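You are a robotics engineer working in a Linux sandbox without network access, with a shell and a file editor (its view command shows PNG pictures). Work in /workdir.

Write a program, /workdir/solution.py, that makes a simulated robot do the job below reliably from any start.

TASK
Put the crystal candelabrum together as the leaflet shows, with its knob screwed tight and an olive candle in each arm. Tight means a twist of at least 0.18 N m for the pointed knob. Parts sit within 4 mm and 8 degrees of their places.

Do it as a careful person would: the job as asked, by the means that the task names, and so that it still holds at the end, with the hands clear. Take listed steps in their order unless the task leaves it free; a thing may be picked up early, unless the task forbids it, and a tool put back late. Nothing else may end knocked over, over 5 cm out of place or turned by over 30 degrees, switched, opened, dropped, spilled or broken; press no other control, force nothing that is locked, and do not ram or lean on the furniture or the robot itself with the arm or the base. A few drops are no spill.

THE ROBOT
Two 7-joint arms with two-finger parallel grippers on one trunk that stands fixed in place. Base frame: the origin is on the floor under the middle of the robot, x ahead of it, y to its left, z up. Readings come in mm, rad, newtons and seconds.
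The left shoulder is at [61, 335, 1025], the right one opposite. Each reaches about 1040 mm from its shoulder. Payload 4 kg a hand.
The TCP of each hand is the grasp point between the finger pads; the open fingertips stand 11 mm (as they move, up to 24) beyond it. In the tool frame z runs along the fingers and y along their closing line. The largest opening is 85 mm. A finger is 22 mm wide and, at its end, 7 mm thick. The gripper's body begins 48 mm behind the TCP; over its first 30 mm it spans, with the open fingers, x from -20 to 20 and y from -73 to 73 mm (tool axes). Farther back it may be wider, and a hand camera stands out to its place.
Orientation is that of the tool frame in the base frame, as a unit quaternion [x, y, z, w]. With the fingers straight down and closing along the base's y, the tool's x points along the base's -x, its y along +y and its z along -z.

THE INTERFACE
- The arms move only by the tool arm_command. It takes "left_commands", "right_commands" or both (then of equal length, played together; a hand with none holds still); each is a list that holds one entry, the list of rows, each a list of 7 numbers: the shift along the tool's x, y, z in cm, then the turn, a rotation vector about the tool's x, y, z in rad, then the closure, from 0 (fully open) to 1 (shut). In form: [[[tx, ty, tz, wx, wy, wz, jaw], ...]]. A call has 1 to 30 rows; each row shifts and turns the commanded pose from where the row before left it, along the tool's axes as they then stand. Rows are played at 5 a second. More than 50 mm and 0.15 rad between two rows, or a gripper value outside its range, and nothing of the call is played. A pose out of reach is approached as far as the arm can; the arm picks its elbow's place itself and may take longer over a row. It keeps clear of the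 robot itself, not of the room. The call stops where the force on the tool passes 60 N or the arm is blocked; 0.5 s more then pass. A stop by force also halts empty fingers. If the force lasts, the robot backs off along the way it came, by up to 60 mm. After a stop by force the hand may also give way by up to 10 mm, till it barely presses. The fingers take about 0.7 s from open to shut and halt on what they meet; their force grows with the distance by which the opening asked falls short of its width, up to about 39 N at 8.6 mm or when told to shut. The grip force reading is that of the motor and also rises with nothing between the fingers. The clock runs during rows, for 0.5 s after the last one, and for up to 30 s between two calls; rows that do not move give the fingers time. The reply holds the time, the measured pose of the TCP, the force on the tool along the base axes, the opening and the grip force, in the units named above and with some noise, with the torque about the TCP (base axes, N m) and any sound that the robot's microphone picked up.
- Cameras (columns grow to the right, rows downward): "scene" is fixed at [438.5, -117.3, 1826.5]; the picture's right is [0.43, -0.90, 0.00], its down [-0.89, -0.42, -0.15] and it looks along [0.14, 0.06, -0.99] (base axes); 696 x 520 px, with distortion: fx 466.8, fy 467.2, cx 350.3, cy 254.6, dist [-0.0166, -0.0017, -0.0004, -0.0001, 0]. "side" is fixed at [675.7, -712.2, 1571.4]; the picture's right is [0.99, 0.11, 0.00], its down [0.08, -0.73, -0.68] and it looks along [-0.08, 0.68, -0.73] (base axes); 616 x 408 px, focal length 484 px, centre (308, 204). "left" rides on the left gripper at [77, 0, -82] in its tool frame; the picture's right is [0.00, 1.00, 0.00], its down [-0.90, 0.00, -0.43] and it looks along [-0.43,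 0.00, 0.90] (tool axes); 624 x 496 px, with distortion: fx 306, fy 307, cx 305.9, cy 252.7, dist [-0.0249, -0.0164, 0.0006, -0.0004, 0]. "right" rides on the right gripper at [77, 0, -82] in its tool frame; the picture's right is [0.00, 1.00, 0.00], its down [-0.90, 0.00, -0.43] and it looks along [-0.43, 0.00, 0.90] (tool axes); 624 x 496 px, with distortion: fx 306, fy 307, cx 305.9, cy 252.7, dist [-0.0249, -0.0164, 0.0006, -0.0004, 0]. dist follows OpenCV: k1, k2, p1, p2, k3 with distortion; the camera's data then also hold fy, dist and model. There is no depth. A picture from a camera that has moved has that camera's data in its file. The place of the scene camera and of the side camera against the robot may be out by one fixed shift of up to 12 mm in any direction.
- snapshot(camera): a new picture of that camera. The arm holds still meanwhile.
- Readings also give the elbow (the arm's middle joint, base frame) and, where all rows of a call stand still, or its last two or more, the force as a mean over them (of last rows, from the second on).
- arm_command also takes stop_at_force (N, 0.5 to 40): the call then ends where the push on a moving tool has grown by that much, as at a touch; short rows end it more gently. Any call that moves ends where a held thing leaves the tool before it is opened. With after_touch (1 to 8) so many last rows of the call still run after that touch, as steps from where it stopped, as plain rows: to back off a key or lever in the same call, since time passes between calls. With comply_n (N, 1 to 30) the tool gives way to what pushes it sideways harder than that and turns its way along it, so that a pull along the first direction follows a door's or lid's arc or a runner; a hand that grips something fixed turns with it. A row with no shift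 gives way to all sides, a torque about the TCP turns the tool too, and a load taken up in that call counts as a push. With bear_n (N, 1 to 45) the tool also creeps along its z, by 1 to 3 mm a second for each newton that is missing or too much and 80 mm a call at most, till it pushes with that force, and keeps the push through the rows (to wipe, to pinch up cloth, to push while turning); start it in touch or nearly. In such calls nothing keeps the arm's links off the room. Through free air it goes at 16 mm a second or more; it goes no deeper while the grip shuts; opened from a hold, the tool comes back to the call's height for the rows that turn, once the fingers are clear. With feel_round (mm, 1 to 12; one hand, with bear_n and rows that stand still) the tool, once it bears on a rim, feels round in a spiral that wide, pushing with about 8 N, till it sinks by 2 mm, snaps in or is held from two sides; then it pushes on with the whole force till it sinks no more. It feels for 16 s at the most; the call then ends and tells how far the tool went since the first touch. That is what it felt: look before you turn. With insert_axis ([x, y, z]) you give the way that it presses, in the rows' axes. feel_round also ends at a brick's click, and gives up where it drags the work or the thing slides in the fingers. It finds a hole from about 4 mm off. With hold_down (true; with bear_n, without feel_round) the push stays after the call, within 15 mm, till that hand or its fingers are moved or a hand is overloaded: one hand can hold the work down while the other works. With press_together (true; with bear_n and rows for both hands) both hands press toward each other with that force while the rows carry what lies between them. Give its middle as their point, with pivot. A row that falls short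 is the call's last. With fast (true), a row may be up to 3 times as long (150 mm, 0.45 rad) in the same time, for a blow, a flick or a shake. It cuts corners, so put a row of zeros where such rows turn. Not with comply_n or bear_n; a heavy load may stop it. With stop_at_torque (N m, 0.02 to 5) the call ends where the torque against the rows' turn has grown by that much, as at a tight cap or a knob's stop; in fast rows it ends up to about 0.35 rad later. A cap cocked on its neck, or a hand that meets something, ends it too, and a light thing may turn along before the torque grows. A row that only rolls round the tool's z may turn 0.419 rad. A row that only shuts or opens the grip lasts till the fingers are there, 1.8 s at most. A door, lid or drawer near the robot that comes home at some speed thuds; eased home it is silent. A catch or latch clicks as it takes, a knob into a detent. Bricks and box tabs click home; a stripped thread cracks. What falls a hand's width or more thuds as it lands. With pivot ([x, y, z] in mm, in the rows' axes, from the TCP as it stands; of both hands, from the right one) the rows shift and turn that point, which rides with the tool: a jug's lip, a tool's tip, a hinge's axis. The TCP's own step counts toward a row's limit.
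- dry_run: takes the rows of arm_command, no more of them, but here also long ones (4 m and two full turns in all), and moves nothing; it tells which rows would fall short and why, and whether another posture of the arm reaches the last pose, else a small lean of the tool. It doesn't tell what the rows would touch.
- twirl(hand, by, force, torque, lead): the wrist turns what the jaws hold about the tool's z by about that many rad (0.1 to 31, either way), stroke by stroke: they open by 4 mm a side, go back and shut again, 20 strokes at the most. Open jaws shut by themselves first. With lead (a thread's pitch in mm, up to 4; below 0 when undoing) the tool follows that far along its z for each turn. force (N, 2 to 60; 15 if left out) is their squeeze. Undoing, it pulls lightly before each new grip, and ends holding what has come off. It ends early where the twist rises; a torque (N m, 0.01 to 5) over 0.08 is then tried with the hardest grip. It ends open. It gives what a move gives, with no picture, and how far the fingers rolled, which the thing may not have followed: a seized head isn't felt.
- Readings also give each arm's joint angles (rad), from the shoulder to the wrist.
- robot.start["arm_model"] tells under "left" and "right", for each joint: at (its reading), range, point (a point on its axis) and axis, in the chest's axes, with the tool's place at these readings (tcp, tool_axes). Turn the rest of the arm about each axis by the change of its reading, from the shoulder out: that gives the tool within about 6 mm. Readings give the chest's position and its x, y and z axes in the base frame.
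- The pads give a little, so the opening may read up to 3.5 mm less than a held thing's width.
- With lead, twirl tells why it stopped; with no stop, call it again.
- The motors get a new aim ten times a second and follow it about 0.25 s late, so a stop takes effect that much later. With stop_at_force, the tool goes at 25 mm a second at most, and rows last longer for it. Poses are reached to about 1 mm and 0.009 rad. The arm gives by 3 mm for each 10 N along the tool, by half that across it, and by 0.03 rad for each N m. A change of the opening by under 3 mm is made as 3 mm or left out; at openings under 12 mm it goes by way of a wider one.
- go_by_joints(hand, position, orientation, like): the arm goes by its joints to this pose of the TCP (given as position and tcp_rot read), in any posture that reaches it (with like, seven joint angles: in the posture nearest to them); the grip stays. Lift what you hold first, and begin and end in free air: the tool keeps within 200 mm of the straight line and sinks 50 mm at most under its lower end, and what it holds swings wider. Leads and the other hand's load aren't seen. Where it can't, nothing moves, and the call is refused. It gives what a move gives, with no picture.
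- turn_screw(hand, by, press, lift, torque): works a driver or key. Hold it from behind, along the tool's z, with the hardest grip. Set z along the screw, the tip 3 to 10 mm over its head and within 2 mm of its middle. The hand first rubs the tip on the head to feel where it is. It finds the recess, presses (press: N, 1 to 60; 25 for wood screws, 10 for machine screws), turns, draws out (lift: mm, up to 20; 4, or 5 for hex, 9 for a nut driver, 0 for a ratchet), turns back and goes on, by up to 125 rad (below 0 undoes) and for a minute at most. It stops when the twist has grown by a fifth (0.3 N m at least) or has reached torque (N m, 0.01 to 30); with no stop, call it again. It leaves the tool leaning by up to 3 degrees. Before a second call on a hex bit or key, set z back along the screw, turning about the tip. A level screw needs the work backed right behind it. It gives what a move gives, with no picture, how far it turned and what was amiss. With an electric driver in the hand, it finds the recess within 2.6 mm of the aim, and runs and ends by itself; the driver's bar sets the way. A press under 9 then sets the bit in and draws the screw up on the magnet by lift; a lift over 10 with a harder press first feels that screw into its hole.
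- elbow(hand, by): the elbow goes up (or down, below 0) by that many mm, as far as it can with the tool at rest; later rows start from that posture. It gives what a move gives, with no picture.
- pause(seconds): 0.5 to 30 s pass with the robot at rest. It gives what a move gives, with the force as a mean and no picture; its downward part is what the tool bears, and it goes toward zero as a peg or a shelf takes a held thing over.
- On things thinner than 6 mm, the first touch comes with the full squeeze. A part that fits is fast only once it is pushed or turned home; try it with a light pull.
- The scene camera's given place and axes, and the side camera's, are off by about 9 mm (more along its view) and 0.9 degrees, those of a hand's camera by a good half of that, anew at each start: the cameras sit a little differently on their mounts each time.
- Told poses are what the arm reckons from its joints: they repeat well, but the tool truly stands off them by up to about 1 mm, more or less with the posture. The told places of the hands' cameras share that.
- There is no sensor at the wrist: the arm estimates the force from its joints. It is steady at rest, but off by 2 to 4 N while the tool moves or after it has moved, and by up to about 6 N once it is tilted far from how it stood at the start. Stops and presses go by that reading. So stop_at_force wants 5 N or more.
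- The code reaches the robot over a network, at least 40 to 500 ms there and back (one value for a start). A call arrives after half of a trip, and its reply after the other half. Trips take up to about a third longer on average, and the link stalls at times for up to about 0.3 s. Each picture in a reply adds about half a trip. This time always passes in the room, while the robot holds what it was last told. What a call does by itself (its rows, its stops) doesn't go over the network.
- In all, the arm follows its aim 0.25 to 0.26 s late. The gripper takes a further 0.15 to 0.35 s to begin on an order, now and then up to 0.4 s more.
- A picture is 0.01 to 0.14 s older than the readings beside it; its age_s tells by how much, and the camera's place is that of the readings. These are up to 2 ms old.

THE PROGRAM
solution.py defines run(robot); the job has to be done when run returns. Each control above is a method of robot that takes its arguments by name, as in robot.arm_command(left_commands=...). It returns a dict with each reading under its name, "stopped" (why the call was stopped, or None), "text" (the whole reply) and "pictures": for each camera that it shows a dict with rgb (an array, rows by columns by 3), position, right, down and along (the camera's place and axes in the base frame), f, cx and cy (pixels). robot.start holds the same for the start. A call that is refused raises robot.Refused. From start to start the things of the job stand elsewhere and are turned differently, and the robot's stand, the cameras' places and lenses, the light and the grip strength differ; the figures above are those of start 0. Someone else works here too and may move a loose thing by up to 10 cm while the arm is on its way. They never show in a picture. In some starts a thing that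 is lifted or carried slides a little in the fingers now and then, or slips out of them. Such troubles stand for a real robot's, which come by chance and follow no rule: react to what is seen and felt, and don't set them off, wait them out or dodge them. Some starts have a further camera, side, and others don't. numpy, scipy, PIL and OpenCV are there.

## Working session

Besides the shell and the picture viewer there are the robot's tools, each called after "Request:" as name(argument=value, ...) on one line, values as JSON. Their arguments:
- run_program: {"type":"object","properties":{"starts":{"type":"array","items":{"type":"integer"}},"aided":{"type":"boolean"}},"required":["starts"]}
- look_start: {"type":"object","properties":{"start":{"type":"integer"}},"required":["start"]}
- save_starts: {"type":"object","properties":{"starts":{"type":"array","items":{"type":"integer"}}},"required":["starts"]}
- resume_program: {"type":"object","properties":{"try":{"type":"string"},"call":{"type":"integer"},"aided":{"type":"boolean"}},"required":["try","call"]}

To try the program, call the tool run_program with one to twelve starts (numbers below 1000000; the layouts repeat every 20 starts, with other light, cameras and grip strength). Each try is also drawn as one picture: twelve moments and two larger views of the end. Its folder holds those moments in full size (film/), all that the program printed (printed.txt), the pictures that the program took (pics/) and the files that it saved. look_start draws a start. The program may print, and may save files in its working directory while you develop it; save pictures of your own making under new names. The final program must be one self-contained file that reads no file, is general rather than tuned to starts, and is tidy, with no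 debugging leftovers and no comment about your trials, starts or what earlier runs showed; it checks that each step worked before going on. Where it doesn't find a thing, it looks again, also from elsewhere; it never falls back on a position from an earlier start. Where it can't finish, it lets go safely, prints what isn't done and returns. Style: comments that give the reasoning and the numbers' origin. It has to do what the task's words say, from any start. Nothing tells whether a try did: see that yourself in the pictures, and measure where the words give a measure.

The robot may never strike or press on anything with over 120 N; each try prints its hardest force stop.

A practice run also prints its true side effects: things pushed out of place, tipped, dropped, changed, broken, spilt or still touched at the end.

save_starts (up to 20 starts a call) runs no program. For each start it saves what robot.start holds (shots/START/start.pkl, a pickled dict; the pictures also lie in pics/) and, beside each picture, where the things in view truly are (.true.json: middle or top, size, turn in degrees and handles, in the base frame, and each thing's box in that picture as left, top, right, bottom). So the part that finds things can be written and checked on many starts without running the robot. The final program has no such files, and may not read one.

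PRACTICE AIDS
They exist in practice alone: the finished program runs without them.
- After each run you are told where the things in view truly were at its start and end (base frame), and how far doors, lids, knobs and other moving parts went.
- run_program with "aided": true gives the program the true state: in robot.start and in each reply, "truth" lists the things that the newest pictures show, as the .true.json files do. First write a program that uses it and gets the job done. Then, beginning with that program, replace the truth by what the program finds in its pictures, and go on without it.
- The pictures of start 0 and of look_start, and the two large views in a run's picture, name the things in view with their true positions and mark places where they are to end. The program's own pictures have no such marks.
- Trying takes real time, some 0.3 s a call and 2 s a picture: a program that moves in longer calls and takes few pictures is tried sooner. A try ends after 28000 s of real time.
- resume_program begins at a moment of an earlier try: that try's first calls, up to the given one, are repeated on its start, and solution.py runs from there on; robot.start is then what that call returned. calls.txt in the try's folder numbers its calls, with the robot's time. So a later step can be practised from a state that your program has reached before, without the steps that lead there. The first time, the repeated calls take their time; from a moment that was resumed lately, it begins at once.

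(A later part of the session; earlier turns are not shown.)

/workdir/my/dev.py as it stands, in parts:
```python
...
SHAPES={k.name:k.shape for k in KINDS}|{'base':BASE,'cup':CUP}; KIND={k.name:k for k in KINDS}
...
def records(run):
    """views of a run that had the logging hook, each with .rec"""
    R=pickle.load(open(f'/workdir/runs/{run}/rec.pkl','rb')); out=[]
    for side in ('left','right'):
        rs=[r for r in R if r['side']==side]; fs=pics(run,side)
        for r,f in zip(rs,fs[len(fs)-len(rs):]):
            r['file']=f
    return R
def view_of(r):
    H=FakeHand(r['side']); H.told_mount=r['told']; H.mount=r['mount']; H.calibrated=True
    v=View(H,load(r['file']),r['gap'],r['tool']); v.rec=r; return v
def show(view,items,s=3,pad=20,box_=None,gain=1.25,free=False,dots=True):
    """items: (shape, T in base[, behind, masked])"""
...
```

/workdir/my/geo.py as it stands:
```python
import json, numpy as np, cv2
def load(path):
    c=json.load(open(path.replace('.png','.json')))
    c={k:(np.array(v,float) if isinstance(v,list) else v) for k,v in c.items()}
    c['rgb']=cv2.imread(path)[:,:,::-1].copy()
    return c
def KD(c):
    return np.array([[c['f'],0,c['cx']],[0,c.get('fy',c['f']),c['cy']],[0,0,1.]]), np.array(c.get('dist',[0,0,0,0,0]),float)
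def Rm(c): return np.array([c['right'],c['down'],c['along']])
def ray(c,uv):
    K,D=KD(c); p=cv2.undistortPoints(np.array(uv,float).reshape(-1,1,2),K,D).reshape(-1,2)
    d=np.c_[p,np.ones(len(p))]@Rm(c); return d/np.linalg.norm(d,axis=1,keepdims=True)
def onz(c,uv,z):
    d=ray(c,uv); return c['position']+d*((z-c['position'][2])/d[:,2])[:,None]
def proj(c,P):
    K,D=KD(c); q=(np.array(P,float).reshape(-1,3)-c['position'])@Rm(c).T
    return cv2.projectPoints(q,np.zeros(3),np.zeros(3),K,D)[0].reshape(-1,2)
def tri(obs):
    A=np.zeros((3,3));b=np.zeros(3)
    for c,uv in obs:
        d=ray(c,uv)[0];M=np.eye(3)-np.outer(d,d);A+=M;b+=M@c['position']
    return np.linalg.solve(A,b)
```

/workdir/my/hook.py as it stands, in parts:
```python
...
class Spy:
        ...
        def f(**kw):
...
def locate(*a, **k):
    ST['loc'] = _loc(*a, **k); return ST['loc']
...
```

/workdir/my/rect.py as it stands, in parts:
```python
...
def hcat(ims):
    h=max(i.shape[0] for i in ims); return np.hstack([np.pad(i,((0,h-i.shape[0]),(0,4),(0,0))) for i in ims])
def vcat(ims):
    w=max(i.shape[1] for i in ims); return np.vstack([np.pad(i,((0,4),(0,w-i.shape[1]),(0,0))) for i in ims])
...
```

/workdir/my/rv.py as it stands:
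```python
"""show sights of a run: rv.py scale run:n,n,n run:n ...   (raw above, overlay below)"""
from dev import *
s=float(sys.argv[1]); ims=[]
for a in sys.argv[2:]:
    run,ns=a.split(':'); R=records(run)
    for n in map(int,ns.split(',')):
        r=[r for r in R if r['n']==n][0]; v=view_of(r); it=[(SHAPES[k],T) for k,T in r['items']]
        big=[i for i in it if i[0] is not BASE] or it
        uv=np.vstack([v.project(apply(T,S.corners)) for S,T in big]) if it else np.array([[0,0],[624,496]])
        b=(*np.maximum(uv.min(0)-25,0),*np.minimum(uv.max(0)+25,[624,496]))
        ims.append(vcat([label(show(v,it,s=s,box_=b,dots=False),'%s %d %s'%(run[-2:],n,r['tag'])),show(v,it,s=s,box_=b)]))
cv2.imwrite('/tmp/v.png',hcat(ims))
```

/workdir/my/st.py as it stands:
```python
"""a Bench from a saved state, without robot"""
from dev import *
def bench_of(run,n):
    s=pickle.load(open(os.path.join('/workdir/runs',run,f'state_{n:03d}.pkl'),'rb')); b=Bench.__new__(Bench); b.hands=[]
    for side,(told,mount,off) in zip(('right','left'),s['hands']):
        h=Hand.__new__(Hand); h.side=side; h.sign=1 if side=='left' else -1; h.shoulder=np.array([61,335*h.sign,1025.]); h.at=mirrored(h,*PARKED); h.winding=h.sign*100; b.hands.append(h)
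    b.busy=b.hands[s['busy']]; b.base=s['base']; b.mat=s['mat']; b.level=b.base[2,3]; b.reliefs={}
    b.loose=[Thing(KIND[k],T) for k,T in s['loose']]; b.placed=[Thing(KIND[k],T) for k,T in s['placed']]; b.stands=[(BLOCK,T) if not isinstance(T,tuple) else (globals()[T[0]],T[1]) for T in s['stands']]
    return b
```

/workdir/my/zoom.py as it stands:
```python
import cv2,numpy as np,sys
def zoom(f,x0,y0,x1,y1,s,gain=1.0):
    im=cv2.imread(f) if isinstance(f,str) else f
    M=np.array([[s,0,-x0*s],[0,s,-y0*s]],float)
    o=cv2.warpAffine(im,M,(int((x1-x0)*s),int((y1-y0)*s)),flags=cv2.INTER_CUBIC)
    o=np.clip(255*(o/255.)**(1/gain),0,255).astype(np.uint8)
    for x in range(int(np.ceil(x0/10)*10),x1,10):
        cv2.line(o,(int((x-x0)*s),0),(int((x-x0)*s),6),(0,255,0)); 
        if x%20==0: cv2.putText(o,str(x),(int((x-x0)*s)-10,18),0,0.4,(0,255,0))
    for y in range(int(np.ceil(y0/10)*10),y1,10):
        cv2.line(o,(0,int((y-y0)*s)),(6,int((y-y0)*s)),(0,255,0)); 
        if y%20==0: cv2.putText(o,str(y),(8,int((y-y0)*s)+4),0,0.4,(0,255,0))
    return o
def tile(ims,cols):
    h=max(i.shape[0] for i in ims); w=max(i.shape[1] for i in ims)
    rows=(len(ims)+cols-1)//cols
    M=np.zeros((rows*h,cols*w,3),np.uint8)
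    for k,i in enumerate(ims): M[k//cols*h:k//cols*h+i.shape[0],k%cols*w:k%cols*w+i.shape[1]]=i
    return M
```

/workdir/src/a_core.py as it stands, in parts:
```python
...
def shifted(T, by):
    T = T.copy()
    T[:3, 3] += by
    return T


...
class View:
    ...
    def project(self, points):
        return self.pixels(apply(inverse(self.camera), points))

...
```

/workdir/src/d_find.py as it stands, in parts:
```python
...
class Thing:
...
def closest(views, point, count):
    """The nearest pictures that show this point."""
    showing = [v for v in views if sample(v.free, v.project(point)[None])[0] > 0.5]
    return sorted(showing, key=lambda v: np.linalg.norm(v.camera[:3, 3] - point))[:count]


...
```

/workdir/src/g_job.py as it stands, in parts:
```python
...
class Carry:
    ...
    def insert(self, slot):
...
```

```bash
cd /workdir; cat runs/023_start59/log.txt | cut -c1-170; python3 my/rv.py 2.5 023_start59:$(grep "part d" runs/023_start59/log.txt | awk '{printf "%s,", $1}' | sed 's/,$//')
```

```text
   2   516 PLAN 0.2s arm  (65.6, 0, 58) left from [752. 252. 785.] [156.8   9.   -2.5] to [583.  -9. 835.] [67.5 10.   0. ]
   4   519   pre d [-1.4 -0.1  0. ] [-89.5   2.7  -0. ] s1.13 j7 5
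   8   528   took gap 19.5 grip 22.5 held [-0.   0.   0.4]
  10   533   part d [ -0.1  -1.2 -13.6] [-0.3 -0.1 -0.1] s0.56 j7 60
  10   533   guide d [ 1.2 -0.3  0. ] [605.5  -9.1 832.1] yaw -0.5 s0.61
  10   533 TRIAL (0, 0) slid 14.0 twist [-0.3  0.1  0.1]
  10   533    toward [ 0.6 -0.8  0. ]
  16   542   aim True [-0.6 -0.4 -0.1] [-0.2 -0.2  0.1]
  17   544   lower True [ 1.2  1.9 19.8] F [-1.8 -0.4 -0.3]
  18   545     lean False [ 0.9 -0.  19.4] F [1.  1.8 1. ] gap 19.5
  19   546     lean False [ 2.6 -1.1 17.3] F [-0.1  1.  -2.3] gap 19.5
  20   548     lean False [ 2.7 -0.  15.3] F [ 0.7  0.4 -1.8] gap 19.5
  21   551   lower True [ 3.   0.8 -1. ] F [-0.8  0.6  1.3]
  22   551   is_in True ratio 0.91
  22   551 RESULT True
  24   554   part d [0.8 0.3 0.4] [ 0.5 -0.4 -0.5] s0.54 j7 62
  24   554   guide d [0.4 0.2 0. ] [605.9  -8.9 832.1] yaw -0.2 s0.60
  24   554 TRIAL (0, 0) slid 13.6 twist [0.2 0.5 0.6]
  24   554    toward [ 0.6 -0.8  0. ]
  27   559   aim True [-0.1  0.1 -0.4] [0.3 0.  0.1]
  28   561   lower True [-0.2  1.6 21.1] F [-0.9 -1.3 -0.2]
  29   562     lean False [ 1.  -1.9 18.8] F [1.6 0.2 0.5] gap 19.1
  30   564     lean False [ 1.3 -1.9 15.9] F [ 1.1 -0.9 -0.9] gap 19.1
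  31   566   lower True [ 1.9 -0.9 -0.3] F [-1.  -0.4  0. ]
  32   566   is_in True ratio 1.03
  32   566 RESULT True
  34   570   part d [-0.3 -2.7  0.1] [-0.2  0.1 -2.1] s0.59 j7 61
  34   570   guide d [ 0.3 -0.2  0. ] [606.2  -9.1 832.1] yaw -0.3 s0.64
  34   570 TRIAL (-0.7, 0) slid 13.5 twist [0.1 0.4 2.7]
  34   570    toward [ 0.6 -0.8  0. ]
  37   575   aim True [-0.1 -0.   0.6] [-0.   0.2  0.1]
  38   576   lower True [-0.9  1.8 23.1] F [-2.6 -0.6  1.4]
  39   578     lean False [ 0.4 -1.  21.4] F [ 0.2  1.4 -0.2] gap 19.1
  40   580     lean True [ 0.8 -1.7 18.1] F [ 1.3 -0.3 -1.1] gap 19.1
  41   582   lower True [ 1.5 -2.6  7.7] F [-1.4 -1.3  0.1]
  42   583   lower True [ 0.9 -2.8  8. ] F [-2.6 -2.2 -0.4]
  43   585   lower True [ 2.4 -1.2  0.3] F [-4.3 -1.7  1. ]
  44   585   is_in True ratio 0.96
  44   585 RESULT True
  45   588    ! arm_command stopped in row 5 (left hand): the held thing left the tool; the commanded pose is now the measured one []
  45   588 end
```

View /tmp/v.png

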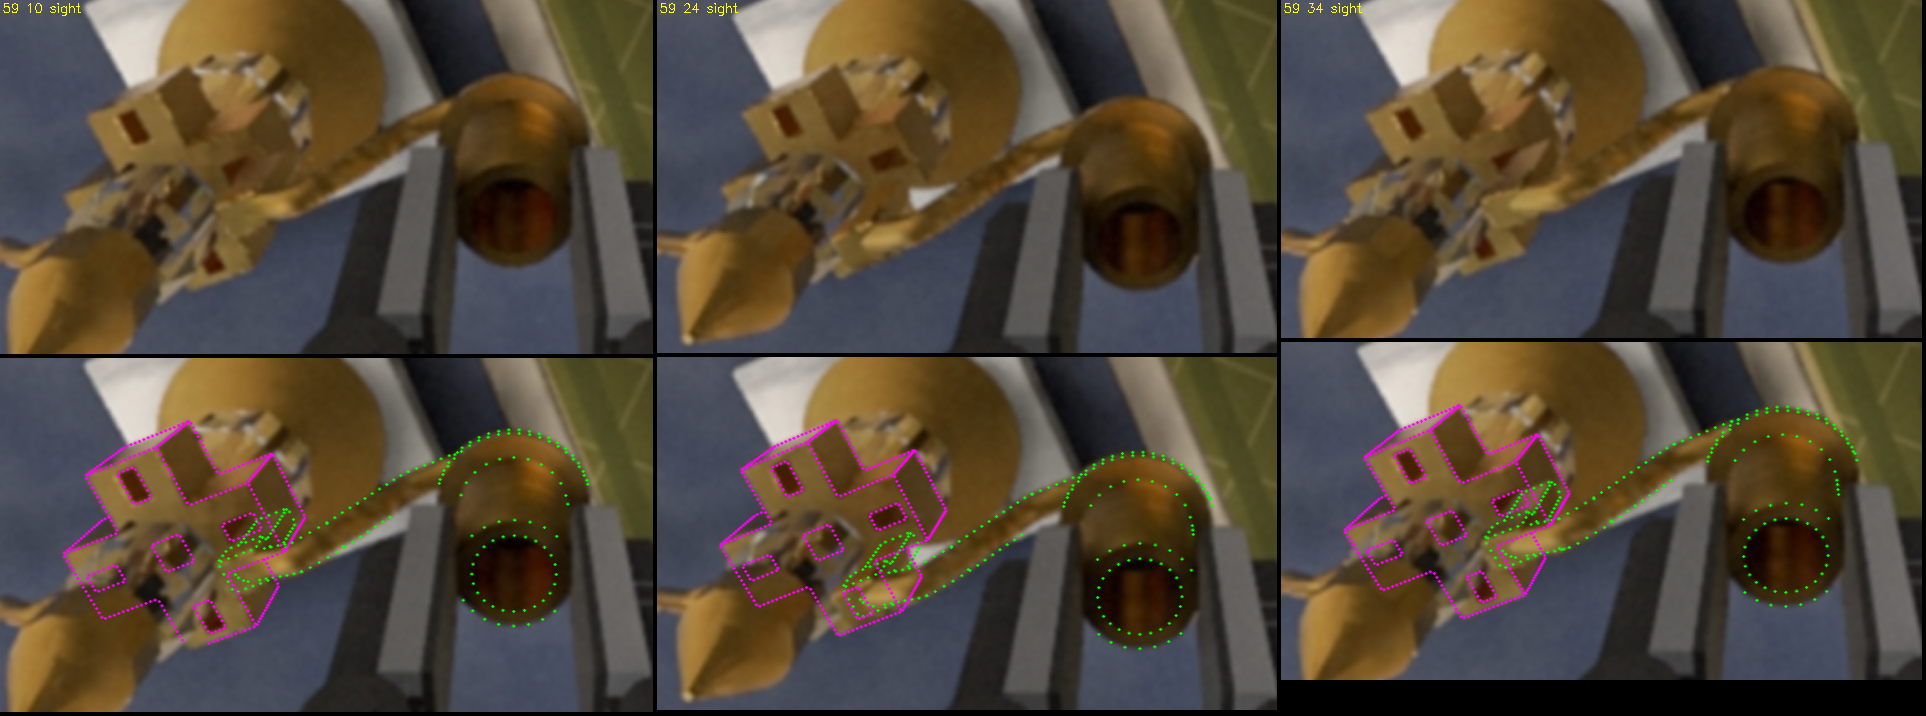

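```bash
cd /workdir
cat > my/t50.py <<'EOF'
from dev import *
import collections
rng=np.random.default_rng(0); S=collections.defaultdict(list)
for run in sorted(glob.glob('runs/021*'))+sorted(glob.glob('runs/017*'))[:3]:
    for r in records(run[5:]):
        if r['tag'].startswith('sight') and len(r['items'])==2:
            v=view_of(r); (k,P),(g,G)=r['items']; play,tw={'base':(0,0),'hub':(1.5,4),'cup':(4.5,0)}[g]
            def sc(T): return locate([v],SHAPES[g],T,play,tw,[1,1,0,0,0,tw/2],[(SHAPES[k],P)])[1]
            S[g,k,'true'].append(sc(G))
            for d in (10,25):
                a=rng.uniform(0,7); S[g,k,d].append(sc(shifted(G,(d*np.cos(a),d*np.sin(a),0))))
for k,v in S.items(): print(k,len(v),np.percentile(v,[0,10,50,90,100]))
EOF
python3 my/t50.py; grep -h "guide d" runs/021*/log.txt runs/017*/log.txt | awk '{print $NF}' | sort | head -12 | tr '\n' ' '
```

```text
('base', 'large bead', 'true') 9 [0.8  0.81 0.85 0.95 0.99]
('base', 'large bead', 10) 9 [0.02 0.08 0.19 0.42 0.47]
('base', 'large bead', 25) 9 [-0.05  0.02  0.11  0.15  0.17]
('base', 'hub', 'true') 9 [0.96 0.96 0.97 0.97 0.97]
('base', 'hub', 10) 9 [0.22 0.23 0.48 0.54 0.58]
('base', 'hub', 25) 9 [0.   0.07 0.2  0.34 0.38]
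('base', 'small bead', 'true') 9 [0.7  0.71 0.73 0.75 0.76]
('base', 'small bead', 10) 9 [0.04 0.04 0.26 0.3  0.34]
('base', 'small bead', 25) 9 [-0.02  0.01  0.08  0.2   0.25]
('base', 'knob', 'true') 9 [0.57 0.58 0.63 0.67 0.67]
('base', 'knob', 10) 9 [-0.    0.09  0.22  0.3   0.32]
('base', 'knob', 25) 9 [0.01 0.02 0.05 0.12 0.15]
('hub', 'arm', 'true') 43 [0.25 0.32 0.41 0.52 0.57]
('hub', 'arm', 10) 43 [-0.07 -0.02  0.04  0.16  0.24]
('hub', 'arm', 25) 43 [-0.02  0.02  0.06  0.12  0.23]
('cup', 'ring', 'true') 32 [0.51 0.63 0.77 0.87 0.89]
('cup', 'ring', 10) 32 [0.18 0.2  0.31 0.44 0.58]
('cup', 'ring', 25) 32 [0.05 0.06 0.12 0.18 0.39]
('cup', 'candle', 'true') 33 [0.47 0.56 0.68 0.78 0.8 ]
('cup', 'candle', 10) 33 [0.24 0.29 0.35 0.41 0.61]
('cup', 'candle', 25) 33 [-0.02  0.02  0.06  0.18  0.25]
s0.42 s0.43 s0.44 s0.47 s0.47 s0.47 s0.48 s0.49 s0.49 s0.50 s0.50 s0.51 
```

```bash
cd /workdir; cat > my/t51.py <<'EOF'
"""survey cases with fallen parts"""
from st import *
def case(run,which=-1):
    R=[r for r in records(run) if r['tag'].startswith('survey')]
    groups=[]
    for r in R:
        if groups and r['n']-groups[-1][-1]['n']<6 and len(groups[-1])<(14 if len(groups)==1 else 8): groups[-1].append(r)
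        else: groups.append([r])
    g=groups[which]; fs=sorted(glob.glob(f'/workdir/runs/{run}/state_*.pkl')); n=max(int(f[-7:-4]) for f in fs if int(f[-7:-4])<g[0]['n'])
    b=bench_of(run,n); b.views=[view_of(r) for r in g]
    P={id(t):t for t in b.placed}; items=[(k,T) for k,T in g[0]['items'] if k!='base']
    b.found=[Thing(KIND[k],T) for k,T in items if not any(np.allclose(T,t.at) for t in b.placed)]
    return b,len(groups)
if __name__=='__main__':
    for run in sys.argv[1:]:
        b,n=case(run); print(run,n,[v.rec['n'] for v in b.views],len(b.found),len(b.placed),len(b.stands))
EOF
python3 my/t51.py 020_start4{8,9} 020_start5{0,1,2,3} 021_start59 017_start46 017_start47 016_start39; python3 - <<'EOF'
import sys; sys.path.insert(0,'/workdir/my')
from t51 import *
ims=[]
for run,p in (('020_start48',(650,110,760)),('020_start50',(630,180,770)),('020_start51',(660,260,760)),('020_start53',(545,240,755)),('021_start59',(533,-106,751)),('020_start52',(633,-77,762))):
    b,_=case(run); row=[]
    for v in closest(b.views,np.array(p,float),3):
        u=v.project(np.array(p,float)); row.append(cv2.resize(show(v,[],s=1.6,box_=(u[0]-100,u[1]-90,u[0]+100,u[1]+90)),(320,288)))
    ims.append(vcat(row))
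cv2.imwrite('/tmp/v.png',hcat(ims))
EOF
```

```text
020_start48 3 [160, 163, 166, 169, 173, 176, 179, 182] 15 0 14
020_start49 3 [160, 163, 166, 169, 173, 176, 179, 182] 15 0 14
020_start50 3 [160, 163, 166, 169, 173, 176, 179, 182] 13 0 14
020_start51 4 [184, 187, 190, 193, 197, 200, 203, 206] 16 0 14
020_start52 3 [160, 163, 166, 169, 173, 176, 179, 182] 14 0 14
020_start53 3 [160, 163, 166, 169, 173, 176, 179, 182] 15 0 14
021_start59 7 [327, 330, 333, 336, 340, 343, 346, 349] 8 7 14
017_start46 6 [334, 337, 340, 343, 347, 350, 353, 356] 8 7 8
017_start47 2 [238, 241, 244, 247, 251, 254, 257, 260] 11 5 8
016_start39 7 [344, 347, 350, 353, 357, 360, 363, 366] 9 7 8
```

View /tmp/v.png

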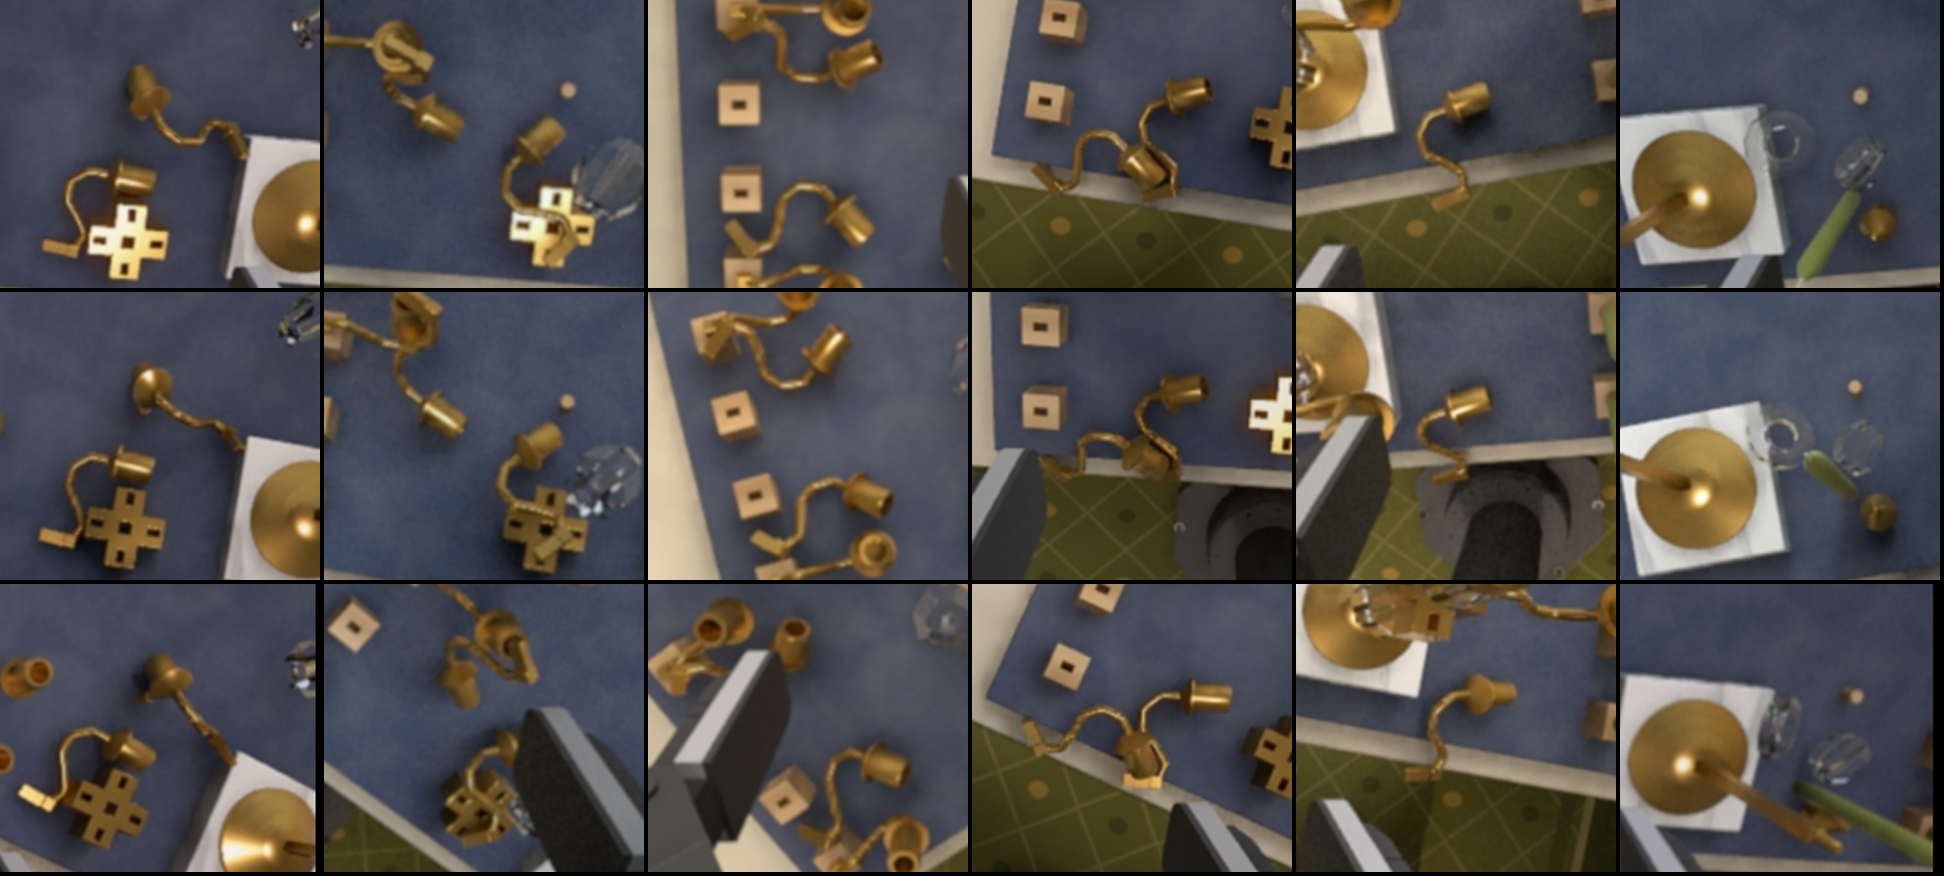

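```bash
cd /workdir; wc -l src/*.py; ls my runs | head -120
```

```text
  393 src/a_core.py
  105 src/b_parts.py
  153 src/c_hand.py
  231 src/d_find.py
  130 src/e_plan.py
  122 src/f_bench.py
  452 src/g_job.py
 1586 total
my:
a.png
a.txt
aided.py
aided_full.py
b.png
ba.py
base0.py
base1.py
build.sh
c0.pkl
col.py
data.py
dev.py
ed.py
ef.py
exp1.py
exp2.py
exp3.py
geo.py
hook.py
m1.py
m_left.npy
m_right.npy
mc1.py
mock.py
mockstate
mont.py
mounts.pkl
mv.py
rect.py
rig.py
rv.py
src_015
src_016
src_017
st.py
stats.py
sv.py
t1.py
t10.py
t11.py
t12.py
t13.py
t2.py
t20.py
t21.py
t22.py
t23.py
t24.py
t25.py
t3.py
t30.py
t31.py
t32.py
t33.py
t34.py
t35.py
t36.py
t37.py
t4.py
t40.py
t41.py
t42.py
t5.py
t50.py
t51.py
t6.py
t7.py
t8.py
t9.py
tab.py
x1.npy
zoom.py

runs:
002_start1
003_start0
004_start0
005_start0
006_start0
007_start0
008_start0
009_start0
010_start0
011_start1
012_start22
012_start23
012_start24
012_start25
013_start26
013_start27
013_start28
013_start29
013_start30
013_start31
014_start38
015_start32
015_start33
015_start34
016_start35
016_start36
016_start37
016_start39
016_start40
016_start41
017_start42
017_start43
017_start44
017_start45
017_start46
017_start47
018_start46
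019_start46
020_start48
020_start49
020_start50
020_start51
020_start52
020_start53
```

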